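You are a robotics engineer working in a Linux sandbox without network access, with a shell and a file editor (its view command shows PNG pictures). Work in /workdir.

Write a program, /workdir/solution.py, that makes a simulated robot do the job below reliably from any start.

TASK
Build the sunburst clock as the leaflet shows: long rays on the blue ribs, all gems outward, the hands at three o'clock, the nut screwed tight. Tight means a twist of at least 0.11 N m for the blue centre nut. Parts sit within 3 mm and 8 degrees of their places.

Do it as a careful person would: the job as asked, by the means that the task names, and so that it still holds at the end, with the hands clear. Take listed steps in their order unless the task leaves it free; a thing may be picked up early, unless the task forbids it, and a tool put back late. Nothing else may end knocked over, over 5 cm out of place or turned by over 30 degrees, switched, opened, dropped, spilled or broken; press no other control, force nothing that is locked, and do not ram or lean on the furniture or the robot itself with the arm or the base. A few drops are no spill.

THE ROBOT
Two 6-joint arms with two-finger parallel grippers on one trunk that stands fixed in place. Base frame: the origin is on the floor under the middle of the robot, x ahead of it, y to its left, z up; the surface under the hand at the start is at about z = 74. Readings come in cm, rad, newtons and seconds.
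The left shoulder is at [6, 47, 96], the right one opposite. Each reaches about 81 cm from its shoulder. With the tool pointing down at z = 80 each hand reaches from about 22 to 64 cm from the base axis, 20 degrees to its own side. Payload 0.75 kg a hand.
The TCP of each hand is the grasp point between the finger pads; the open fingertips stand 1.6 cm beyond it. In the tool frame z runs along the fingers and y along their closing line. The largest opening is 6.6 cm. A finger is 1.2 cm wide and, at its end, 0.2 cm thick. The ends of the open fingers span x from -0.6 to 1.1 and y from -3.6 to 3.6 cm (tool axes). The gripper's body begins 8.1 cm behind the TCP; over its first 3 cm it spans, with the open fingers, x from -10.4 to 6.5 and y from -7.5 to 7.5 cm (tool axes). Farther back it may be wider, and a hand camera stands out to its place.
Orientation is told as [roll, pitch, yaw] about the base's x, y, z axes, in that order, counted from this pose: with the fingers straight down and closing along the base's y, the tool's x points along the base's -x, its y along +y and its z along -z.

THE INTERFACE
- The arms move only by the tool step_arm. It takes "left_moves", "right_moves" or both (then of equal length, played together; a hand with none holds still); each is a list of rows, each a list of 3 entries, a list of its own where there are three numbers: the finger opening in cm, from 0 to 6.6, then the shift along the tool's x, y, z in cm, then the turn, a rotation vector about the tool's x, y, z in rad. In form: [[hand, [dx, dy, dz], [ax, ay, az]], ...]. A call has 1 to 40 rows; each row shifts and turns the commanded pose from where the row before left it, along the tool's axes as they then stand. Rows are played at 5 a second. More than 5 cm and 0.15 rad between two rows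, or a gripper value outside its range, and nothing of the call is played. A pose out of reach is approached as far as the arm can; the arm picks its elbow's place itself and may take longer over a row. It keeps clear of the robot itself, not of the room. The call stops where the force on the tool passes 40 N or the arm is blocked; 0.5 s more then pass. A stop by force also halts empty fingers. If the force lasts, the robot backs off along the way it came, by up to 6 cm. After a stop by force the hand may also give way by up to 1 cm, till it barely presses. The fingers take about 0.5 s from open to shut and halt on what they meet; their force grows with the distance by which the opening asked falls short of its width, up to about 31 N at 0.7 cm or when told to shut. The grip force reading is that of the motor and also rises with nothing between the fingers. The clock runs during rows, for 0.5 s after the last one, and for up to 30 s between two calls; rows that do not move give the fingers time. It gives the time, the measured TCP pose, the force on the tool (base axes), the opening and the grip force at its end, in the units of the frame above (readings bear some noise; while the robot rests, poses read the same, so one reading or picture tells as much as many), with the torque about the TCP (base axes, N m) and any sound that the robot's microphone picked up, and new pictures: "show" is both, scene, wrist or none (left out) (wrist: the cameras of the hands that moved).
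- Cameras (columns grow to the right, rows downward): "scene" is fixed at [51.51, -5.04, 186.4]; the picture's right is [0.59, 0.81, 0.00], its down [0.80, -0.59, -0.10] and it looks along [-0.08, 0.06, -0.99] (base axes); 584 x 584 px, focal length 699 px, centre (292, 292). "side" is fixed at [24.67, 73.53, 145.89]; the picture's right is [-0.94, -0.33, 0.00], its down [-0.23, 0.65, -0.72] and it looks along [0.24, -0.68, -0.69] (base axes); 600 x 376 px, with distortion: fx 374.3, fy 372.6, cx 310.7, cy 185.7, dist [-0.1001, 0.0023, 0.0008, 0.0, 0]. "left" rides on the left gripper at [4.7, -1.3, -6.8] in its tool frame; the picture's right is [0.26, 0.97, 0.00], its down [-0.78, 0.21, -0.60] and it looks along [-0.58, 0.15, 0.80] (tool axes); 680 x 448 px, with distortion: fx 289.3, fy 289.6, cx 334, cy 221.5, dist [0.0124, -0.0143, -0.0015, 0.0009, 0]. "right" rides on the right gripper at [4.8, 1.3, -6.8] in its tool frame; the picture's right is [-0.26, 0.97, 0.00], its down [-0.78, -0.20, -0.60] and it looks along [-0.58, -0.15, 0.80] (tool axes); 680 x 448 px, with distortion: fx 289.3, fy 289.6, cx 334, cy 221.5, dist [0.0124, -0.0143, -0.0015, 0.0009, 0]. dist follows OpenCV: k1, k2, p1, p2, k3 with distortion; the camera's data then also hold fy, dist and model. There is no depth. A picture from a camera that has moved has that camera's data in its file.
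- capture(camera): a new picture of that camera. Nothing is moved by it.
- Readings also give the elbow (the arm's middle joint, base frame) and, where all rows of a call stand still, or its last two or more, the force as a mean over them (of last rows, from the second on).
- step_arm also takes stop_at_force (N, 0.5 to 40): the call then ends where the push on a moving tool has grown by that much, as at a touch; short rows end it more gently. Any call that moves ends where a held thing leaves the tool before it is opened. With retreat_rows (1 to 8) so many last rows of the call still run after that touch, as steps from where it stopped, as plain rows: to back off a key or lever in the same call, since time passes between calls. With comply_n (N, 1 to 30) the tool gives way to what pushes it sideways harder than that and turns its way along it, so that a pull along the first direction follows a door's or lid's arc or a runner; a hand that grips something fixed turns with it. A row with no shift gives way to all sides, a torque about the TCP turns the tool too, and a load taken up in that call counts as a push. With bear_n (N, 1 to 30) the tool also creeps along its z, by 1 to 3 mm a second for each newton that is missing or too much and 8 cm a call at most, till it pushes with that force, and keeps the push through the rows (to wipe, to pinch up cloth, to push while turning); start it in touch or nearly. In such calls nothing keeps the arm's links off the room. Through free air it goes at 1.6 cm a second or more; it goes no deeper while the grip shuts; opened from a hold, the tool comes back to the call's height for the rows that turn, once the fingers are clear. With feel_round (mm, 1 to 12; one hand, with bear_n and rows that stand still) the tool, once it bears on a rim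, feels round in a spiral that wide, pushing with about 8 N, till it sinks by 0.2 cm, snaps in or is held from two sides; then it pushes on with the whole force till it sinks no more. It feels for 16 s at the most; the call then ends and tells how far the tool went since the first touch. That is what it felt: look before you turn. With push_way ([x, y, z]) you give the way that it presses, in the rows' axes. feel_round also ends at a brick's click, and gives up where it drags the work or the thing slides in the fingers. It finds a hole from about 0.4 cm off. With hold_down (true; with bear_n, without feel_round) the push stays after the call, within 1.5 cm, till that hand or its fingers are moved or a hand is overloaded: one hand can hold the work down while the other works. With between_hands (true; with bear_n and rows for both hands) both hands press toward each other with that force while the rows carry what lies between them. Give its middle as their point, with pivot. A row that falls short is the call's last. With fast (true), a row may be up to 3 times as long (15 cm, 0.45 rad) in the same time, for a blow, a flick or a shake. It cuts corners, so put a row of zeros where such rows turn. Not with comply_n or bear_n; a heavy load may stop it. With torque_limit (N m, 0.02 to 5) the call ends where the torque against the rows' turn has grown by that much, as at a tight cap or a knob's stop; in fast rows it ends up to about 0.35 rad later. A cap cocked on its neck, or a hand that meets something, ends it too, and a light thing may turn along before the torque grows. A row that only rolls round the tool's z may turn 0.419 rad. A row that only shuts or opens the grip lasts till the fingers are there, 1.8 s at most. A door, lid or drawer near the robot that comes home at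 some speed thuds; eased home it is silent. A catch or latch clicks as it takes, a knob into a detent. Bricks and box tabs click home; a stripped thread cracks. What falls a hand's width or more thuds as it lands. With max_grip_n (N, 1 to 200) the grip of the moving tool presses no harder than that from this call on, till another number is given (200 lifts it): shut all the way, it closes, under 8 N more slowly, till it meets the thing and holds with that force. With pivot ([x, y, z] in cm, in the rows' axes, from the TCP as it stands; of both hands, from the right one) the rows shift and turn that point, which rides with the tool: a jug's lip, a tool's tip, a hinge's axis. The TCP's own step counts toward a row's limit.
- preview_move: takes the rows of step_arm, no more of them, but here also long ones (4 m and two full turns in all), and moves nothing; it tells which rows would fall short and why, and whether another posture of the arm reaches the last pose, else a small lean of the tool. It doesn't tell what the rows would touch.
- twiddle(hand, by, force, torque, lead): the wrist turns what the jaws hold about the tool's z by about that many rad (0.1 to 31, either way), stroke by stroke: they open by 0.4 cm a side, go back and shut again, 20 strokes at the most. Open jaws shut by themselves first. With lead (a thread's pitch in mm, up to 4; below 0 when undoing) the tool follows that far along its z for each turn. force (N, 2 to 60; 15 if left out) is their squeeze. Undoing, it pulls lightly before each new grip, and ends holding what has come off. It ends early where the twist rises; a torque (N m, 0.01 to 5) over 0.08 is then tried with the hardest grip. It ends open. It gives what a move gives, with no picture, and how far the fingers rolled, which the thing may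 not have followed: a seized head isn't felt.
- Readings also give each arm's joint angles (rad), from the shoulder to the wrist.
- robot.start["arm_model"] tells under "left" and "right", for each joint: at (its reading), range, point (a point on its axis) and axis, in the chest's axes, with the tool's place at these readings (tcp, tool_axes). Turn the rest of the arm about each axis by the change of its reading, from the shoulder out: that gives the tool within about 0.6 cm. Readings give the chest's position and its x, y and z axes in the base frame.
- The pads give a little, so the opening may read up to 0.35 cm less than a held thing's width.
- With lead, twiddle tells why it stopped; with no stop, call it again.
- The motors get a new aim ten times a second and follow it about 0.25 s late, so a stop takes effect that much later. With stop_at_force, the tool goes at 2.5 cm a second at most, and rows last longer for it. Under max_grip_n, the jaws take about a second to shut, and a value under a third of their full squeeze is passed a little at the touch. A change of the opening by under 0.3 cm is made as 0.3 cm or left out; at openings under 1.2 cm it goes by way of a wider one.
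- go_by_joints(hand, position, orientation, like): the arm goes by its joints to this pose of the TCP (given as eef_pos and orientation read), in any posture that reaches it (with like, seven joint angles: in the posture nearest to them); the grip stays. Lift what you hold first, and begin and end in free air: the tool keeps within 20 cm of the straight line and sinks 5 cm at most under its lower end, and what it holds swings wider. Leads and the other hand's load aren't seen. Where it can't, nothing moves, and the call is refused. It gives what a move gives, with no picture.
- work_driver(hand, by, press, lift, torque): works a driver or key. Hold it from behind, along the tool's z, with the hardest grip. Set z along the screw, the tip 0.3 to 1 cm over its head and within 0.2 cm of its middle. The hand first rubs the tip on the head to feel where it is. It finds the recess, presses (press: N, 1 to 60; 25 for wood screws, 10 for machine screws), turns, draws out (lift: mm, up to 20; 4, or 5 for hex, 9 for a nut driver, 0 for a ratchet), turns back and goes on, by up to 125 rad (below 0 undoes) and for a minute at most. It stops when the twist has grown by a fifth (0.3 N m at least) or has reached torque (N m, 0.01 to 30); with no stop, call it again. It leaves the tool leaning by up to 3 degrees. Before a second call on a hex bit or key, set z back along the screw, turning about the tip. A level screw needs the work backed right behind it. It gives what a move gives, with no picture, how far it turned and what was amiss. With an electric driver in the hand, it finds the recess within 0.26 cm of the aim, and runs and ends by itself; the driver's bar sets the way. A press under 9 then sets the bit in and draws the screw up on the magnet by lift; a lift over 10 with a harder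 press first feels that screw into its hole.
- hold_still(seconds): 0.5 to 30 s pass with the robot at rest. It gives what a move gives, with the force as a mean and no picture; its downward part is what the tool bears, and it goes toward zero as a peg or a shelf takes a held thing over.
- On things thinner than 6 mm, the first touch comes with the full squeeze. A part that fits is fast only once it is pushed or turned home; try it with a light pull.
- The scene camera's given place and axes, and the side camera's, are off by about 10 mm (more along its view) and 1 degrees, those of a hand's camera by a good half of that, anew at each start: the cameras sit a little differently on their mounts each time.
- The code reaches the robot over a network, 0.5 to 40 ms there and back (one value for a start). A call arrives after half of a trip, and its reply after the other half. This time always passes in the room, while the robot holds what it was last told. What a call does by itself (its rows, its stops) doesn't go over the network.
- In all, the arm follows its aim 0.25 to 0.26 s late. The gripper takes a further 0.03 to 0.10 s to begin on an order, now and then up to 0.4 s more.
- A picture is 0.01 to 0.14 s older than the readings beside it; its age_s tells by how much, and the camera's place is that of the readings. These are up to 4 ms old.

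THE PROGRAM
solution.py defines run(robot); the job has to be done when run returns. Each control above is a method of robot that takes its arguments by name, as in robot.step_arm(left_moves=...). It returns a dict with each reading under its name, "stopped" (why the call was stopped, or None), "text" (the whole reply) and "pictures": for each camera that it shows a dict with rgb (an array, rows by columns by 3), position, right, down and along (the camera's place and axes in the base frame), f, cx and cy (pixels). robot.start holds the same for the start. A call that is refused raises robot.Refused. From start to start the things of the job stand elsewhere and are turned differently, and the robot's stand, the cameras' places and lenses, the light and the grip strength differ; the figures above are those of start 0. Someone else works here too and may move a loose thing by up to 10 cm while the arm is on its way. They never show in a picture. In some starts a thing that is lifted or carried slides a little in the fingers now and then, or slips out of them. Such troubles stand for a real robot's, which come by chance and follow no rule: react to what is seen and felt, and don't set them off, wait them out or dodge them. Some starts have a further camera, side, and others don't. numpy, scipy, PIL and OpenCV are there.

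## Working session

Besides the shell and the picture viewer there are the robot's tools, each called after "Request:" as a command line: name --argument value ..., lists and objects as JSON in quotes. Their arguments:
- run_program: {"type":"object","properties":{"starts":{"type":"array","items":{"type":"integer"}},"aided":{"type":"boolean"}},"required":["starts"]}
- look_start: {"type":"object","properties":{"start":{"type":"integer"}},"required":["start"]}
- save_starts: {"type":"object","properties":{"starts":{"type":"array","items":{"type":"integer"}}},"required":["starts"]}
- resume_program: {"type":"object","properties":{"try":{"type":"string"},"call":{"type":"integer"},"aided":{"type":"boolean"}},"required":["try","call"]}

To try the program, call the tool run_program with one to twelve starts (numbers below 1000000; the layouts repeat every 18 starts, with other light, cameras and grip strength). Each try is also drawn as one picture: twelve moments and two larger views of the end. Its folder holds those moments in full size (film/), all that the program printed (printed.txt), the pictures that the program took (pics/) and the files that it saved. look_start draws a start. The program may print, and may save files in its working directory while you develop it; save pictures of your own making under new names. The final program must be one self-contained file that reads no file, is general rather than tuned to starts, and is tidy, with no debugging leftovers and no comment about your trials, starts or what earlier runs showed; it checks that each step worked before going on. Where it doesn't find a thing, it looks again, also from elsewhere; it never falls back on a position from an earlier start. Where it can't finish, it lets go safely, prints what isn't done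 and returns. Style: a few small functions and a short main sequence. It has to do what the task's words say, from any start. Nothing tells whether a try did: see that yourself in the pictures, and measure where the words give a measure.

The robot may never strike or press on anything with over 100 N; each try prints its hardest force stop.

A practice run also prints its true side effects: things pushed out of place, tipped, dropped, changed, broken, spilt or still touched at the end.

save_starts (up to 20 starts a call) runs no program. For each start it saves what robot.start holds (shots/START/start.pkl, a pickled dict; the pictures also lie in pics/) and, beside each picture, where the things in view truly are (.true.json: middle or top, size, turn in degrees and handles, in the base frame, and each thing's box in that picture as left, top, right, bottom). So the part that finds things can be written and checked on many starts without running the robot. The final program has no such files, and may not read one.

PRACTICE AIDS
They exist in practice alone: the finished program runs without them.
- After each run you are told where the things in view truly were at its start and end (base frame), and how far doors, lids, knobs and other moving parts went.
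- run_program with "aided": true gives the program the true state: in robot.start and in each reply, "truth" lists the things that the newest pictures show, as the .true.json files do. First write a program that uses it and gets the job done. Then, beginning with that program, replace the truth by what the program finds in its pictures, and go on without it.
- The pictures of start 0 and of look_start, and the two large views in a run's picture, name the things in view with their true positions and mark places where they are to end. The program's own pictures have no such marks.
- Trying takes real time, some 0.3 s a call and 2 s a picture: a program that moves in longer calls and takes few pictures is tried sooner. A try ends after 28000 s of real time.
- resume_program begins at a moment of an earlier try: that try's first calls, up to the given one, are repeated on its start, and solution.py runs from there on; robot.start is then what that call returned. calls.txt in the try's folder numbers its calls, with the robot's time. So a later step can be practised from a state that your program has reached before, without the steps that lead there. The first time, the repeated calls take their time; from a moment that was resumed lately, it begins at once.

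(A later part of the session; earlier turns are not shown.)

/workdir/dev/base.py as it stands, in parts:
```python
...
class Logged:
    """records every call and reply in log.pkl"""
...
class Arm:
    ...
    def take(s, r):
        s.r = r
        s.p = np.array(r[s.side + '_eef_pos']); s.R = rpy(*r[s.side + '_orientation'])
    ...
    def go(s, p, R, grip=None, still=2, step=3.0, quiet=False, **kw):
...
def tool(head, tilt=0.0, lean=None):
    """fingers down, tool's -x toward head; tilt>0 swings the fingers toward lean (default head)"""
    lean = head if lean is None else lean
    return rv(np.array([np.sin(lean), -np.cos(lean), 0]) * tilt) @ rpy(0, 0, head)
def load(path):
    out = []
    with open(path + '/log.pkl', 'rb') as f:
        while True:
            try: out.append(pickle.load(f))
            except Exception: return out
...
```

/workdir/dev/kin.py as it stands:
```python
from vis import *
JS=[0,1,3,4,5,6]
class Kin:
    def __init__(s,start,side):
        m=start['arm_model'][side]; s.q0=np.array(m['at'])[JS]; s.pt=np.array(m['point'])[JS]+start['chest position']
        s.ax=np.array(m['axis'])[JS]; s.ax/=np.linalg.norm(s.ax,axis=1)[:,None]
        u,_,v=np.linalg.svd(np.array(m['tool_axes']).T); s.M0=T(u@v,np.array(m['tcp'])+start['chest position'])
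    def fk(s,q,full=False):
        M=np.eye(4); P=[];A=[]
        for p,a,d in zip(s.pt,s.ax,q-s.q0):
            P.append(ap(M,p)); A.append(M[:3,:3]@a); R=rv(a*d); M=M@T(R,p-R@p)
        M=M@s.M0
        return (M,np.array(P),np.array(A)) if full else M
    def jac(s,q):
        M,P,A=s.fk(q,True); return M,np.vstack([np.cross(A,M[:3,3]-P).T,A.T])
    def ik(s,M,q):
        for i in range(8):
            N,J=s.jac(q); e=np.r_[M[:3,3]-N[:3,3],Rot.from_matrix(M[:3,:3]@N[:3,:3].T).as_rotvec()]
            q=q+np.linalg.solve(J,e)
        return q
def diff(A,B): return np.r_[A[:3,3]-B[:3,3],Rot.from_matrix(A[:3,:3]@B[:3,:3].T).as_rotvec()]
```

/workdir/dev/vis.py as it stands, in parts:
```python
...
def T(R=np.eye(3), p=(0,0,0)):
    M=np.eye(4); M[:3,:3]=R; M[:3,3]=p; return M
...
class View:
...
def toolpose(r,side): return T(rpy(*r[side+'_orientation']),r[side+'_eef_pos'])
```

```bash
cd /workdir/dev; cat > fr.py <<'E'
from kin import *
np.set_printoptions(precision=2,suppress=True,linewidth=200)
log=load('/workdir/runs/005_start3'); side='right'; K=Kin(log[0]['reply'],side); qp=None
for e in log[24:42]:
    if not e['note'] or e['note']['side']!=side: continue
    r=e['reply']; q=np.array(r[side+'_joint angles'])[JS]; M,J=K.jac(q); d=diff(toolpose(r,side),M)
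    qc=K.ik(T(e['note']['cR'],e['note']['cp']),q); qm=K.ik(toolpose(r,side),q)
    F=np.r_[r.get(side+'_mean force',r[side+'_wrist_force']),np.array(r[side+'_ft_torque'])*100]; tau=J.T@F/100
    print(e['n'],'fkerr',d[:3]*10,'move',np.round((q-qp)*1000).astype(int) if qp is not None else '','lag',np.round((qc-qm)*1000).astype(int),'tau',tau,r['chest position']); qp=q
E
python3 fr.py
```

```text
25 fkerr [-0.02  0.25  0.26] move  lag [  8   2  -7 -17   6  11] tau [ 0.01  0.07 -0.95 -0.07 -0.57  0.  ] [0.01, -0.01, 95.98]
26 fkerr [-0.11  0.41  0.26] move [-4  0  0  0  0 -4] lag [ 12   2  -8 -18   6  18] tau [ 0.    0.09 -0.7  -0.06 -0.4   0.03] [0.01, -0.01, 95.98]
27 fkerr [-0.    0.23  0.35] move [0 0 0 2 0 0] lag [ 11   2  -7 -18   6  17] tau [ 0.    0.15 -0.26 -0.09 -0.15 -0.01] [0.01, -0.01, 95.98]
28 fkerr [-0.07  0.17  0.84] move [  580  1185 -1374    -5   -97  1452] lag [ 1  8 -5 -8 -1  9] tau [-0.06  1.58  3.1  -0.02  2.42 -0.06] [0.01, -0.01, 95.98]
29 fkerr [-0.47  0.51 -0.12] move [ 420  120 -138 -609  410 -216] lag [-5 -2 15  1 -5  4] tau [-1.13  0.9   2.15  0.22  2.25  0.01] [0.01, -0.01, 95.98]
30 fkerr [-0.4   0.19  0.07] move [ -654  -686  1327  1305 -1135 -1266] lag [ -2 -10   0 -11   7  10] tau [-0.66  0.7  -1.68  0.09 -1.21 -0.03] [0.01, -0.01, 95.98]
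31 fkerr [-0.13  0.22  0.15] move [  574   496  -737 -1452   493  1243] lag [-3  9 -8 -4  5  1] tau [-1.41 -0.17  1.74  0.23  1.5   0.09] [0.01, -0.01, 95.98]
32 fkerr [-0.19 -0.15  0.12] move [-363   23 -243  848  165 -853] lag [  2  13 -15  -1  12  -2] tau [ 0.26  1.09  2.81 -0.08  2.04  0.  ] [0.01, -0.01, 95.98]
33 fkerr [-0.26  0.88  1.07] move [-318 -150  145  398  116 -812] lag [  4 -17 -15  -7   5   5] tau [-0.24  1.6   0.42 -0.37 -0.58 -0.03] [0.01, -0.01, 95.98]
34 fkerr [ 0.29 -0.39  0.48] move [ 383 -147  540 -736 -779  435] lag [ 2 -5  1 -2 -2  0] tau [ 0.19  0.28 -1.5   0.02 -0.82  0.03] [0.01, -0.01, 95.98]
35 fkerr [0.32 0.35 0.3 ] move [-233  181 -637  361  789 -547] lag [-1  9 -6 -2  3  0] tau [ 0.04  0.91  2.59 -0.2   1.84 -0.01] [0.01, -0.01, 95.98]
36 fkerr [-0.14 -0.3  -0.69] move [ 336   49  146 -637 -223  531] lag [-3 13  0 -4 -2  4] tau [-0.8  -0.06  1.1   0.02  0.88  0.03] [0.01, -0.01, 95.98]
37 fkerr [0.09 0.14 0.12] move [ -486   -80   -23   894   211 -1063] lag [  4  13 -18  -6   4   7] tau [ 0.92  0.53  2.34 -0.17  1.71 -0.04] [0.01, -0.01, 95.98]
38 fkerr [-0.27  0.36  0.51] move [  594  -162   557 -1130  -487  1089] lag [ 1 14  4 -5  5  8] tau [ 0.28 -1.22 -0.9  -0.07 -0.29  0.07] [0.01, -0.01, 95.98]
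39 fkerr [-0.51  0.38  0.5 ] move [-348  185 -501  770  298 -951] lag [  2  17 -20  -3  10   3] tau [ 0.53  1.04  2.64  0.07  1.62 -0.02] [0.01, -0.01, 95.98]
40 fkerr [-0.3   0.02  0.4 ] move [   41  -257   547   -49  -745 -1035] lag [ -6 -15   4   4  -4  -7] tau [ 0.24  1.01 -1.29 -0.03 -0.69 -0.04] [0.01, -0.01, 95.98]
41 fkerr [-0.19  0.22  0.19] move [ -95   56  -65  128  -52 -806] lag [ -3  10  -8 -11  -2   3] tau [ 0.27 -0.02  1.68  0.07  0.96  0.05] [0.01, -0.01, 95.98]
```

```bash
cd /workdir; cat > solution.py <<'E'
import sys; sys.path.insert(0,'/workdir/dev')
from kin import *
def run(robot):
    robot = Logged(robot); t0 = time.time()
    a = Arm(robot, 'right'); K = Kin(robot.start, 'right')
    r = robot.preview_move(right_moves=[[6.6, [0, 0, 1], [0, 0, 0]]]); print(r['text'], list(r))
    r = robot.preview_move(right_moves=[[6.6, [-80, 0, 0], [0, 0, 0]]]); print(r['text'])
    r = robot.hold_still(seconds=2); a.take(r)
    for p, R in (([40, -8, 86], tool(0.5)), ([50, -5, 86], tool(0.8, 0.4))):
        a.go(p, R, still=0)
        for i in range(3):
            r = robot.hold_still(seconds=0.5 + i); print(r['right_eef_pos'], r['right_orientation'], r['right_joint angles'], r['right_mean force'])
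        q = K.ik(T(a.cR, a.cp), np.array(a.r['right_joint angles'])[JS])
        for d in [8, 16, 24, 32, 40, 36, 32, 26, 20, 14, 8, 2, -4, -10, -20, -22, -24, -26, -20, -14, -8, -2, 4, 10, 16, 18, 20, 30, 0]:
            M = K.fk(q + d * 1e-3 * np.array([1, 1, -1, 1, 1, 1]))
            a.go(M[:3, 3], M[:3, :3], still=0, quiet=True)
            qm = K.ik(T(a.R, a.p), q)
            print(d, np.round((qm - q) * 1000 * [1, 1, -1, 1, 1, 1], 1), a.r['right_wrist_force'], a.r['right_ft_torque'], a.r['time'])
E
```

```text
(no output)
```

Request:
run_program --starts '[3]'

```text
start 3: the program ran to its end; ended at 60 s after 69 calls; force stops 0; side effects: none; picture: runs/006_start3/film.png
truly, at the start (base frame, cm): long ray middle [54.9, 43.2, 75.5], turned 134.0 degrees; short ray middle [34.9, -36.1, 75.8], turned -102.0 degrees; short ray middle [34.1, -31.0, 75.8], turned -98.0 degrees; long ray middle [58.6, 32.8, 75.8], turned 102.0 degrees; short ray middle [34.4, -24.3, 75.8], turned 20.0 degrees; short ray middle [43.4, -20.9, 75.8], turned -155.0 degrees; long ray middle [58.8, 23.5, 75.8], turned -90.0 degrees; short ray middle [42.2, 36.0, 75.8], turned 32.0 degrees; short ray middle [36.0, 27.5, 75.8], turned -95.0 degrees; long ray middle [60.0, 17.2, 75.8], turned -125.0 degrees; short ray middle [47.5, 21.9, 75.8], turned 85.0 degrees; short ray middle [32.1, 16.1, 75.7], turned -41.0 degrees; clock dial middle [53.9, -20.5, 75.7], turned 1.0 degrees; hour hand middle [61.3, -36.3, 75.4], turned 168.0 degrees; minute hand middle [49.2, -38.5, 75.4], turned -90.0 degrees; blue centre nut middle [49.0, 30.5, 76.1], turned 67.0 degrees
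truly, at the end (base frame, cm): long ray middle [54.9, 43.2, 75.5], turned 134.0 degrees; short ray middle [34.9, -36.1, 75.8], turned -102.0 degrees; short ray middle [34.1, -31.0, 75.8], turned -98.0 degrees; long ray middle [58.6, 32.8, 75.8], turned 102.0 degrees; short ray middle [34.4, -24.3, 75.8], turned 20.0 degrees; short ray middle [43.4, -20.9, 75.8], turned -155.0 degrees; long ray middle [58.8, 23.5, 75.8], turned -90.0 degrees; short ray middle [42.2, 36.0, 75.8], turned 32.0 degrees; short ray middle [36.0, 27.5, 75.8], turned -95.0 degrees; long ray middle [60.0, 17.2, 75.8], turned -125.0 degrees; short ray middle [47.5, 21.9, 75.8], turned 85.0 degrees; short ray middle [32.1, 16.1, 75.7], turned -41.0 degrees; clock dial middle [53.9, -20.5, 75.7], turned 1.0 degrees; hour hand middle [61.3, -36.3, 75.4], turned 168.0 degrees; minute hand middle [49.2, -38.5, 75.4], turned -90.0 degrees; blue centre nut middle [49.0, 30.5, 76.1], turned 67.0 degrees
.397, 0.792] [0.757, 0.733, 0.0, 1.166, 0.028, 0.846, -0.051] [-5.63, -5.5, 1.31]
[49.82, -5.03, 86.24] [0.007, -0.399, 0.792] [0.757, 0.733, 0.0, 1.164, 0.028, 0.846, -0.051] [-4.79, -4.58, 1.24]
8 [ 7.6 -1.2  0.3  9.9  3.8  8.8] [-6.6, -7.3, 1.5] [0.07, -0.12, 0.02] 39.5
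16 [14.4  3.   4.2 20.1  8.6 12.1] [-6.3, -4.5, 0.2] [0.08, -0.17, 0.0] 40.2
24 [21.1 13.9 17.2 29.3 23.6 17.4] [-6.5, -6.1, -0.2] [0.1, -0.18, 0.02] 40.9
32 [30.1 17.3 19.1 37.3 27.9 24.5] [-4.9, -6.1, 1.0] [-0.06, -0.05, 0.05] 41.6
40 [39.6 25.8 23.6 45.5 31.8 39.6] [-5.7, -6.2, 0.2] [0.12, -0.17, -0.04] 42.4
36 [40.7 28.8 30.4 37.2 38.  37.8] [-4.5, -3.4, 0.9] [-0.03, 0.07, -0.04] 43.1
32 [33.1 28.1 29.1 39.1 35.8 27.5] [0.8, 1.0, 0.6] [-0.17, 0.1, -0.02] 43.8
26 [26.8 27.7 21.7 38.7 22.1 21.2] [3.3, 3.9, -0.2] [-0.1, 0.13, -0.02] 44.5
20 [21.9 28.2 20.2 28.  22.3 20.8] [5.1, 5.5, -0.9] [-0.02, 0.15, -0.02] 45.3
14 [14.5 27.1  3.9 27.6  5.4  9.8] [6.0, 5.6, -2.1] [-0.01, 0.09, -0.03] 46.0
8 [ 7.2 26.8  3.4 25.   5.4  3.8] [7.2, 5.6, -3.3] [0.05, 0.04, -0.01] 46.7
2 [ 1.8 22.5  0.9 18.8  2.1 -2.8] [6.4, 7.0, -3.3] [-0.01, 0.12, -0.04] 47.5
-4 [-3.7 18.7 -0.6 10.  -1.  -4.8] [4.9, 5.6, -2.5] [0.05, 0.02, -0.05] 48.4
-10 [-9.1 13.9 -3.3  1.3 -4.1 -9.6] [5.7, 6.0, -3.3] [0.08, -0.04, 0.0] 49.2
-20 [-16.7   0.8 -18.8 -16.2 -20.7 -14.8] [7.9, 8.5, -1.9] [-0.12, 0.22, -0.05] 49.9
-22 [-16.9   0.3 -18.4 -17.5 -19.8 -14.1] [8.8, 7.6, -3.1] [-0.11, 0.13, -0.01] 50.6
-24 [-21.3  -2.4 -20.6 -17.3 -20.4 -19.2] [4.2, 4.1, -3.7] [0.07, -0.14, 0.01] 51.3
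-26 [-24.5  -2.9 -21.1 -14.7 -21.8 -36.8] [2.9, 3.3, -3.3] [0.07, -0.17, -0.01] 52.1
-20 [-23.1  -2.2 -18.3 -16.1 -15.3 -22.7] [1.0, 0.0, -3.4] [0.13, -0.15, 0.03] 52.8
-14 [-17.8  -3.  -16.5  -3.9 -13.9 -18.6] [0.6, 1.9, -0.7] [-0.17, 0.12, 0.01] 53.5
-8 [-10.3  -2.4 -10.1  -2.3  -7.9 -10.8] [-4.0, -3.8, -1.5] [0.11, -0.19, 0.05] 54.2
-2 [ -2.4  -3.2 -11.3   0.3  -8.1  -5.3] [0.1, 0.2, 0.9] [-0.17, 0.08, 0.02] 55.0
4 [ 1.3 -2.7 -7.7  9.2 -2.6 -5.9] [-5.8, -5.7, -0.2] [0.09, -0.2, 0.05] 55.7
10 [ 8.5 -0.3 -0.9 15.8  7.   1.1] [-7.4, -6.2, 0.1] [0.07, -0.18, 0.01] 56.4
16 [15.6  9.6 12.8 21.6 16.5 15.2] [-5.3, -5.6, 1.2] [0.08, -0.19, 0.0] 57.2
18 [16.6  9.7 13.3 22.7 16.9 17.3] [-3.1, -3.4, 0.8] [0.01, -0.04, 0.02] 57.9
20 [20.1  9.8 11.9 22.6 16.2 22.4] [-3.4, -3.8, 1.7] [-0.01, 0.06, -0.02] 58.7
30 [29.8 22.6 25.3 32.2 29.6 27.6] [-7.6, -7.0, 0.9] [0.11, -0.18, 0.04] 59.4
0 [ 2.  22.8  2.9  6.2  1.2  9.5] [8.9, 7.8, -1.3] [-0.05, 0.18, -0.01] 60.1
```

```bash
cd /workdir; cat runs/006*/printed.txt | cut -c1-330 | head -45
```

```text
every row is in reach ['stopped', 'text', 'every row is in reach', 'pictures']
right hand would fall short: row 1 (row 1: the arm is stretched; short by 76.7 cm and 0.0 rad; no clear posture reaches the last pose from here)
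4 right [40. -8. 86.] err [ 0.    0.03 -0.59] F [6.1, 6.7, -1.5] op 6.61 None []
[39.96, -7.99, 85.33] [-0.002, 0.014, 0.499] [0.853, 0.691, 0.0, 1.218, 0.003, 1.246, 0.353] [6.19, 7.25, -1.04]
[39.95, -8.0, 85.35] [-0.002, 0.014, 0.499] [0.853, 0.691, 0.0, 1.22, 0.005, 1.244, 0.353] [5.55, 6.74, -0.92]
[39.95, -8.0, 85.38] [0.0, 0.014, 0.499] [0.853, 0.689, 0.0, 1.222, 0.005, 1.244, 0.353] [4.97, 5.92, -1.07]
8 [ 8.5 15.1  5.3  7.2  2.6  5.2] [1.0, 0.7, -0.8] [0.07, -0.09, 0.01] 10.9
16 [13.8 15.8 12.1 16.8 12.8  7.5] [-4.6, -4.6, 0.0] [0.13, -0.21, 0.02] 11.6
24 [21.3 16.6 22.9 28.7 23.4 20.7] [-5.8, -6.1, 0.1] [0.11, -0.17, 0.04] 12.4
32 [32.6 19.5 25.8 30.4 26.8 29.5] [-4.5, -5.4, 0.4] [0.12, -0.16, 0.04] 13.1
40 [41.  30.  36.6 36.5 39.6 43.4] [-5.4, -7.4, -0.2] [0.12, -0.19, 0.06] 13.8
36 [39.2 32.2 39.9 36.8 41.7 41.5] [-5.7, -7.8, -0.6] [0.13, -0.2, 0.03] 14.5
32 [35.9 31.1 32.4 33.5 31.5 29.9] [2.8, 4.5, 0.6] [-0.13, 0.16, -0.01] 15.2
26 [28.4 31.6 33.7 30.6 31.4 25.3] [2.2, 4.0, 1.2] [-0.14, 0.16, -0.03] 16.0
20 [22.2 31.5 20.2 25.2 19.  20.3] [5.7, 6.1, -1.0] [-0.12, 0.19, 0.01] 16.7
14 [13.2 31.5 20.3 25.  19.2 13.4] [4.0, 5.3, -2.5] [0.11, -0.05, -0.04] 17.4
8 [ 9.9 29.9 15.3 15.6 13.   5.9] [7.7, 9.4, -0.8] [-0.11, 0.16, 0.0] 18.1
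2 [ 1.  25.3 10.4 11.5  8.9 -3.7] [6.6, 8.3, -2.2] [-0.06, 0.15, -0.02] 18.9
-4 [-2.8 15.8  2.   5.4  0.3 -5.6] [6.9, 8.0, -1.8] [-0.13, 0.13, -0.01] 19.7
-10 [ -8.9  11.9  -2.2  -1.8  -4.  -11.4] [8.3, 8.5, -1.3] [-0.1, 0.13, -0.01] 20.4
-20 [-17.7   1.2 -13.1 -13.8 -15.  -14. ] [7.4, 8.2, -1.3] [-0.09, 0.15, 0.01] 21.1
-22 [-19.4  -4.5 -22.2 -13.9 -24.8 -23.5] [7.0, 9.5, -2.0] [-0.13, 0.14, -0.03] 21.8
-24 [-23.2  -5.5 -20.8 -13.8 -22.5 -27.4] [7.1, 8.6, -1.3] [-0.11, 0.1, -0.01] 22.6
-26 [-23.   -6.8 -21.4 -20.9 -22.8 -28.7] [7.9, 8.4, -1.5] [-0.11, 0.19, 0.0] 23.3
-20 [-20.9  -7.1 -21.3 -20.9 -22.3 -26.7] [4.0, 3.4, -1.9] [-0.08, -0.02, 0.03] 24.0
-14 [-15.5  -7.8 -18.1 -13.5 -16.5 -14.9] [-2.5, -2.1, -2.3] [0.1, -0.15, 0.02] 24.7
-8 [-11.5  -7.9 -10.1  -6.5  -7.5 -13.4] [-3.4, -4.3, -2.1] [0.13, -0.19, 0.04] 25.4
-2 [-4.  -7.2 -8.6  0.2 -6.7 -9.1] [-3.2, -3.7, 0.1] [0.06, -0.13, 0.05] 26.1
4 [ 4.4 -4.4  3.6  1.   7.6  7.1] [-5.7, -6.5, -0.2] [0.12, -0.19, 0.0] 26.9
10 [ 8.  -3.2  2.6 12.7  6.5  8. ] [-5.2, -5.7, 1.3] [0.08, -0.13, 0.02] 27.6
16 [15.4  5.9 10.3 15.4 11.6 14.6] [-6.5, -6.4, -0.6] [0.12, -0.14, 0.03] 28.3
18 [16.9  7.2 11.2 16.4 16.2 16.8] [-5.4, -7.0, 0.1] [0.11, -0.22, 0.05] 29.0
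20 [20.2  8.4 12.3 16.4 16.1 20.2] [-4.3, -4.1, 0.0] [0.01, -0.1, 0.03] 29.8
30 [28.6 15.8 18.2 31.1 25.1 21.2] [-5.1, -7.2, -0.2] [0.14, -0.19, 0.0] 30.5
0 [ 0.8 14.8 -2.7  9.1 -0.4  3.8] [8.2, 8.3, -2.1] [-0.08, 0.2, -0.02] 31.2
37 right [50. -5. 86.] err [-0.29 -0.16  0.22] F [-6.4, -4.3, 1.0] op 6.61 None []
[49.77, -5.08, 86.23] [0.007, -0.396, 0.792] [0.757, 0.733, 0.0, 1.168, 0.026, 0.846, -0.051] [-6.17, -5.84, 1.14]
[49.79, -5.05, 86.23] [0.007, -0.397, 0.792] [0.757, 0.733, 0.0, 1.166, 0.028, 0.846, -0.051] [-5.63, -5.5, 1.31]
[49.82, -5.03, 86.24] [0.007, -0.399, 0.792] [0.757, 0.733, 0.0, 1.164, 0.028, 0.846, -0.051] [-4.79, -4.58, 1.24]
8 [ 7.6 -1.2  0.3  9.9  3.8  8.8] [-6.6, -7.3, 1.5] [0.07, -0.12, 0.02] 39.5
16 [14.4  3.   4.2 20.1  8.6 12.1] [-6.3, -4.5, 0.2] [0.08, -0.17, 0.0] 40.2
24 [21.1 13.9 17.2 29.3 23.6 17.4] [-6.5, -6.1, -0.2] [0.1, -0.18, 0.02] 40.9
32 [30.1 17.3 19.1 37.3 27.9 24.5] [-4.9, -6.1, 1.0] [-0.06, -0.05, 0.05] 41.6
40 [39.6 25.8 23.6 45.5 31.8 39.6] [-5.7, -6.2, 0.2] [0.12, -0.17, -0.04] 42.4
36 [40.7 28.8 30.4 37.2 38.  37.8] [-4.5, -3.4, 0.9] [-0.03, 0.07, -0.04] 43.1
```

```bash
cd /workdir; cat > solution.py <<'E'
import sys; sys.path.insert(0,'/workdir/dev')
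from kin import *
np.set_printoptions(precision=1,suppress=True,linewidth=200)
def run(robot):
    robot = Logged(robot); t0 = time.time()
    a = Arm(robot, 'right'); K = Kin(robot.start, 'right')
    def rep(tag):
        q = np.array(a.r['right_joint angles'])[JS]
        qc = K.ik(T(a.cR, a.cp), q); qm = K.ik(T(a.R, a.p), q); d = diff(T(a.R, a.p), T(a.cR, a.cp))
        c, s = np.cos(q[0]), np.sin(q[0])
        print(tag, 'rad/tan/z mm', 10 * np.array([c * d[0] + s * d[1], -s * d[0] + c * d[1], d[2]]), 'mrad', d[3:] * 1000, 'lag', (qc - qm) * 1000, np.array(a.r['right_wrist_force']))
    p, R = np.array([46., -4, 90]), tool(0.8, 0.2)
    a.go(p, R, still=1, quiet=True); rep('at')
    for i in range(3): a.go(p, R, still=0, quiet=True); rep('zero')
    for i in range(12): a.go(a.cp - [0, 0, 0.4], R, still=0, quiet=True); rep('down.4')
    for i in range(4): a.go(a.cp + [0.07, 0.07, 0], R, still=0, quiet=True); rep('rad+1')
    for i in range(4): a.go(a.cp - [0.07, 0.07, 0], R, still=0, quiet=True); rep('rad-1')
    for i in range(4): a.go(a.cp + [-0.07, 0.07, 0], R, still=0, quiet=True); rep('tan+1')
    for i in range(4): a.go(a.cp - [-0.07, 0.07, 0], R, still=0, quiet=True); rep('tan-1')
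    a.go(p, R, still=1, quiet=True); rep('at')
    for i in range(6): a.go(a.cp - [0, 0, 0.8], R, still=2, step=0.2, quiet=True); rep('slow.8')
    a.go(p, R, still=1, quiet=True); rep('at')
    for i in range(6): a.go(a.cp - [0, 0, 0.8], R, still=0, stop_at_force=20, quiet=True); rep('saf.8')
E
```

```text
(no output)
```

Request:
run_program --starts '[3]' --aided true

```text
start 3: the program ran to its end; ended at 42 s after 46 calls; force stops 0; side effects: none; picture: runs/007_start3/film.png
truly, at the start (base frame, cm): long ray middle [54.9, 43.2, 75.5], turned 134.0 degrees; short ray middle [34.9, -36.1, 75.8], turned -102.0 degrees; short ray middle [34.1, -31.0, 75.8], turned -98.0 degrees; long ray middle [58.6, 32.8, 75.8], turned 102.0 degrees; short ray middle [34.4, -24.3, 75.8], turned 20.0 degrees; short ray middle [43.4, -20.9, 75.8], turned -155.0 degrees; long ray middle [58.8, 23.5, 75.8], turned -90.0 degrees; short ray middle [42.2, 36.0, 75.8], turned 32.0 degrees; short ray middle [36.0, 27.5, 75.8], turned -95.0 degrees; long ray middle [60.0, 17.2, 75.8], turned -125.0 degrees; short ray middle [47.5, 21.9, 75.8], turned 85.0 degrees; short ray middle [32.1, 16.1, 75.7], turned -41.0 degrees; clock dial middle [53.9, -20.5, 75.7], turned 1.0 degrees; hour hand middle [61.3, -36.3, 75.4], turned 168.0 degrees; minute hand middle [49.2, -38.5, 75.4], turned -90.0 degrees; blue centre nut middle [49.0, 30.5, 76.1], turned 67.0 degrees
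truly, at the end (base frame, cm): long ray middle [54.9, 43.2, 75.5], turned 134.0 degrees; short ray middle [34.9, -36.1, 75.8], turned -102.0 degrees; short ray middle [34.1, -31.0, 75.8], turned -98.0 degrees; long ray middle [58.6, 32.8, 75.8], turned 102.0 degrees; short ray middle [34.4, -24.3, 75.8], turned 20.0 degrees; short ray middle [43.4, -20.9, 75.8], turned -155.0 degrees; long ray middle [58.8, 23.5, 75.8], turned -90.0 degrees; short ray middle [42.2, 36.0, 75.8], turned 32.0 degrees; short ray middle [36.0, 27.5, 75.8], turned -95.0 degrees; long ray middle [60.0, 17.2, 75.8], turned -125.0 degrees; short ray middle [47.5, 21.9, 75.8], turned 85.0 degrees; short ray middle [32.1, 16.1, 75.7], turned -41.0 degrees; clock dial middle [53.9, -20.5, 75.7], turned 1.0 degrees; hour hand middle [61.3, -36.3, 75.4], turned 168.0 degrees; minute hand middle [49.2, -38.5, 75.4], turned -90.0 degrees; blue centre nut middle [49.0, 30.5, 76.1], turned 67.0 degrees
. ] mrad [-5.   4.9 -2. ] lag [-0.7 -9.4  8.4  0.4 -6.  -2.8] [5.5 5.3 0. ]
tan+1 rad/tan/z mm [-0.8 -0.6 -4.3] mrad [-5.7  5.6 -2. ] lag [ 1.  -7.9  1.1 -0.  -1.3 -1. ] [5.9 6.8 0.3]
tan+1 rad/tan/z mm [-1.1 -0.  -4.3] mrad [-4.4  7.  -0.6] lag [ 0.8 -6.7 -1.1 -2.4 -0.2  0.8] [ 1.9  2.8 -1.1]
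tan+1 rad/tan/z mm [-1.1 -0.5 -4.3] mrad [-4.4  7.  -0.6] lag [ 1.6 -6.6 -1.2 -2.6 -0.1  1.7] [ 4.1  3.8 -1.2]
tan+1 rad/tan/z mm [-0.9 -0.6 -4.2] mrad [-4.4  7.  -0.6] lag [ 1.8 -7.1 -0.  -2.7 -0.8  2. ] [4.6 5.  0. ]
tan-1 rad/tan/z mm [-1.   0.5 -4.2] mrad [-4.4  7.  -0.6] lag [-0.1 -7.  -0.2 -2.2 -0.7 -0.1] [5.5 6.4 0.3]
tan-1 rad/tan/z mm [-1.3  1.1 -4.8] mrad [-4.4  7.  -0.6] lag [-1.3 -6.3 -3.6 -2.   1.9 -1.4] [ 5.7  7.1 -0.3]
tan-1 rad/tan/z mm [-1.3  2.2 -4.8] mrad [-4.4  7.  -0.6] lag [-3.2 -6.2 -3.8 -1.5  2.  -3.5] [ 5.1  5.8 -0.5]
tan-1 rad/tan/z mm [-1.3  2.3 -4.7] mrad [-4.4  7.  -0.6] lag [-3.5 -6.1 -3.7 -1.5  1.8 -3.8] [ 1.8  1.8 -1.1]
at rad/tan/z mm [ -4.    0.  -14.1] mrad [-17.2  16.7  -0. ] lag [  0.2 -12.9 -20.7  -0.6   9.6   0.2] [ 2.4  1.3 -4.5]
slow.8 rad/tan/z mm [-1.2  0.3 -5.1] mrad [-6.5  6.3 -1. ] lag [-0.5 -6.3 -4.5  0.1  1.7 -1.5] [ 4.9  3.7 -0.3]
slow.8 rad/tan/z mm [-0.5 -0.1 -0.8] mrad [-1.4  1.4 -1. ] lag [ 0.  -0.1 -2.2  0.2  0.3 -1. ] [3.6 3.5 0.5]
slow.8 rad/tan/z mm [-0.1 -0.1  2.6] mrad [ 5.7 -2.8  0.4] lag [ 0.8  7.8 -6.4 -2.2  4.7  1.7] [2.  2.2 1.8]
slow.8 rad/tan/z mm [ 1.3 -0.   6.9] mrad [ 9.3 -6.3 -0.6] lag [ 0.7 10.1  3.1 -1.8 -2.2  0.5] [0.1 0.  3.5]
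slow.8 rad/tan/z mm [ 0.9 -0.1  7. ] mrad [10.7 -7.7 -0.6] lag [ 0.7 13.8 -3.8 -1.8  3.   0.6] [0.7 0.2 2.6]
slow.8 rad/tan/z mm [ 1.4 -0.1  6.8] mrad [10.7 -7.7 -0.6] lag [ 0.6 11.9 -0.7 -1.8  1.9  0.5] [1.6 1.  2.3]
at rad/tan/z mm [ -3.3   0.3 -16.3] mrad [-17.2  16.7  -0. ] lag [ -0.4 -17.7 -19.3  -0.5  12.9  -0.4] [ 1.2  1.3 -3.9]
saf.8 rad/tan/z mm [-2.3  0.2 -9.6] mrad [-10.8  10.5  -1. ] lag [ -0.4 -10.2 -11.6  -0.1   6.8  -1.4] [ 7.   7.5 -0.4]
saf.8 rad/tan/z mm [-1.4  0.2 -5.3] mrad [-4.4  7.  -0.6] lag [ 0.4 -4.9 -7.8 -2.2  4.8  0.1] [5.9 6.7 0.6]
saf.8 rad/tan/z mm [-0.2 -0.1  0.5] mrad [2.8 0.  0.4] lag [ 0.8  3.1 -4.4 -2.3  3.3  1.7] [2.9 2.9 1.7]
saf.8 rad/tan/z mm [0.9 0.2 6.7] mrad [ 9.3 -6.3 -0.6] lag [ 0.2 11.5 -0.1 -1.7 -0.4  0. ] [1.3 0.2 2.6]
saf.8 rad/tan/z mm [1.8 0.1 6.9] mrad [10.7 -7.7 -0.6] lag [ 0.4  9.7  3.7 -1.7 -0.3  0.2] [0.2 0.9 2.7]
saf.8 rad/tan/z mm [2.2 0.1 6.8] mrad [ 9.3 -6.3 -0.6] lag [ 0.3  6.9  8.9 -1.8 -4.7  0.2] [0.8 0.8 1.7]
```

```bash
cd /workdir; cat runs/007*/printed.txt | cut -c1-330 | head -28
```

```text
at rad/tan/z mm [-0.1  0.3 -1.6] mrad [-0.7  0.7 -4. ] lag [-0.8 -1.3 -2.8  1.   3.1 -5.1] [4.6 5.5 1.9]
zero rad/tan/z mm [-0.1  0.3 -1.6] mrad [-0.7  0.7 -4. ] lag [-0.8 -1.3 -2.8  1.   3.1 -5.1] [4.4 4.6 1.5]
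zero rad/tan/z mm [-0.2  0.4 -1.7] mrad [-0.7  0.7 -4. ] lag [-0.9 -1.1 -3.6  1.   3.6 -5.2] [4.3 4.4 2.1]
zero rad/tan/z mm [-0.3  0.3 -1.8] mrad [-0.7  0.7 -4. ] lag [-0.8 -0.8 -4.4  1.   4.2 -5.1] [4.3 4.4 0.8]
down.4 rad/tan/z mm [0.8 0.2 1.8] mrad [ 2.9 -2.8 -4. ] lag [-0.7  1.1  3.5  1.1 -0.6 -4.9] [3.6 3.8 1.7]
down.4 rad/tan/z mm [0.8 0.5 3.3] mrad [ 4.3 -4.2 -4. ] lag [-1.2  3.9  3.   1.3 -1.  -5.5] [2.5 2.7 2.2]
down.4 rad/tan/z mm [1.  0.5 5. ] mrad [ 6.4 -6.3 -4. ] lag [-1.3  7.   2.8  1.4 -0.8 -5.7] [1.3 2.5 3. ]
down.4 rad/tan/z mm [1.4 0.4 6.5] mrad [ 9.3 -9.1 -2. ] lag [-1.1 10.2  1.4  1.   1.4 -3.3] [1.9 1.1 1.8]
down.4 rad/tan/z mm [1.3 0.4 7.6] mrad [10.7 -7.7 -1.6] lag [-0.2 11.6  2.4 -1.3 -1.  -1.6] [0.  1.1 2.5]
down.4 rad/tan/z mm [0.3 0.4 6.2] mrad [ 9.2 -6.3 -1.6] lag [-0.3 13.4 -5.4 -1.4  3.  -1.6] [1.6 0.2 2.6]
down.4 rad/tan/z mm [0.5 0.3 7.3] mrad [10.7 -7.7 -1.6] lag [-0.1 15.3 -5.5 -1.4  3.2 -1.5] [-0.2  0.1  2.7]
down.4 rad/tan/z mm [1.  0.4 6.4] mrad [ 7.9 -7.7 -2. ] lag [-1.  10.8  0.2  1.   0.  -3.2] [ 0.3 -0.6  2.3]
down.4 rad/tan/z mm [1.6 0.6 7.3] mrad [10.7 -7.7 -1.6] lag [-0.6 10.7  3.1 -1.3 -0.8 -1.9] [0.9 1.3 2.9]
down.4 rad/tan/z mm [1.6 0.3 7.2] mrad [10.7 -7.7 -1.6] lag [-0.1 10.9  2.5 -1.4 -0.3 -1.4] [0.8 0.5 3. ]
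down.4 rad/tan/z mm [1.4 0.4 7.6] mrad [ 9.2 -6.3 -1.6] lag [-0.2 10.8  4.2 -1.4 -4.  -1.5] [-0.4 -0.7  3.1]
down.4 rad/tan/z mm [0.9 0.4 6.8] mrad [ 9.2 -6.3 -1.6] lag [-0.2 12.6 -1.9 -1.4  0.3 -1.5] [1.7 1.5 1.7]
rad+1 rad/tan/z mm [-0.3  0.3  4.1] mrad [ 7.1 -4.2 -1.6] lag [ -0.   12.2 -10.   -1.5   5.8  -1.3] [-7.1 -7.5  0.9]
rad+1 rad/tan/z mm [-0.6  0.4  4. ] mrad [ 7.1 -4.2 -1.6] lag [ -0.2  13.6 -13.   -1.5   7.5  -1.5] [-7.2 -7.7  0.4]
rad+1 rad/tan/z mm [-0.2  0.5  3.5] mrad [ 5.7 -2.8 -1.6] lag [-0.4  9.6 -7.  -1.5  3.4 -1.7] [-7.3 -8.3  0.3]
rad+1 rad/tan/z mm [0.3 0.6 3.4] mrad [ 5.7 -2.8 -1.6] lag [-0.5  7.3 -3.1 -1.5  1.8 -1.8] [-7.7 -8.  -0.1]
rad-1 rad/tan/z mm [1.3 0.5 3.3] mrad [ 5.7 -2.8 -1.6] lag [-0.4  2.9  5.1 -1.5 -1.9 -1.7] [-1.5 -2.1  0.2]
rad-1 rad/tan/z mm [1.1 0.4 1.9] mrad [ 3.5 -0.7 -1.6] lag [-0.1 -0.4  7.  -1.7 -3.5 -1.3] [3.3 3.8 2.1]
rad-1 rad/tan/z mm [ 0.8  0.5 -0.1] mrad [-0.7  0.7 -2. ] lag [-1.  -4.4  8.1  0.6 -4.7 -3.2] [4.3 4.3 1.8]
rad-1 rad/tan/z mm [ 0.1  0.4 -3. ] mrad [-5.   4.9 -2. ] lag [-0.7 -9.4  8.4  0.4 -6.  -2.8] [5.5 5.3 0. ]
tan+1 rad/tan/z mm [-0.8 -0.6 -4.3] mrad [-5.7  5.6 -2. ] lag [ 1.  -7.9  1.1 -0.  -1.3 -1. ] [5.9 6.8 0.3]
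tan+1 rad/tan/z mm [-1.1 -0.  -4.3] mrad [-4.4  7.  -0.6] lag [ 0.8 -6.7 -1.1 -2.4 -0.2  0.8] [ 1.9  2.8 -1.1]
tan+1 rad/tan/z mm [-1.1 -0.5 -4.3] mrad [-4.4  7.  -0.6] lag [ 1.6 -6.6 -1.2 -2.6 -0.1  1.7] [ 4.1  3.8 -1.2]
tan+1 rad/tan/z mm [-0.9 -0.6 -4.2] mrad [-4.4  7.  -0.6] lag [ 1.8 -7.1 -0.  -2.7 -0.8  2. ] [4.6 5.  0. ]
```

```bash
cd /workdir
cd dev; python3 - <<'E'
from vis import *
log=load('/workdir/runs/004_start0')
g=lambda x:(255*np.clip(x/160.,0,1)**0.55).astype(np.uint8)
ims=[g(View(log[n]['reply']['pictures']['right']).im[90:330,190:560]) for n in (11,7,8,9)]
ims=[cv2.resize(i,None,fx=2,fy=2,interpolation=cv2.INTER_CUBIC) for i in ims]
cv2.imwrite('/workdir/pics/m.png',np.vstack([np.hstack(ims[:2]),np.hstack(ims[2:])]))
E
```

```text
(no output)
```

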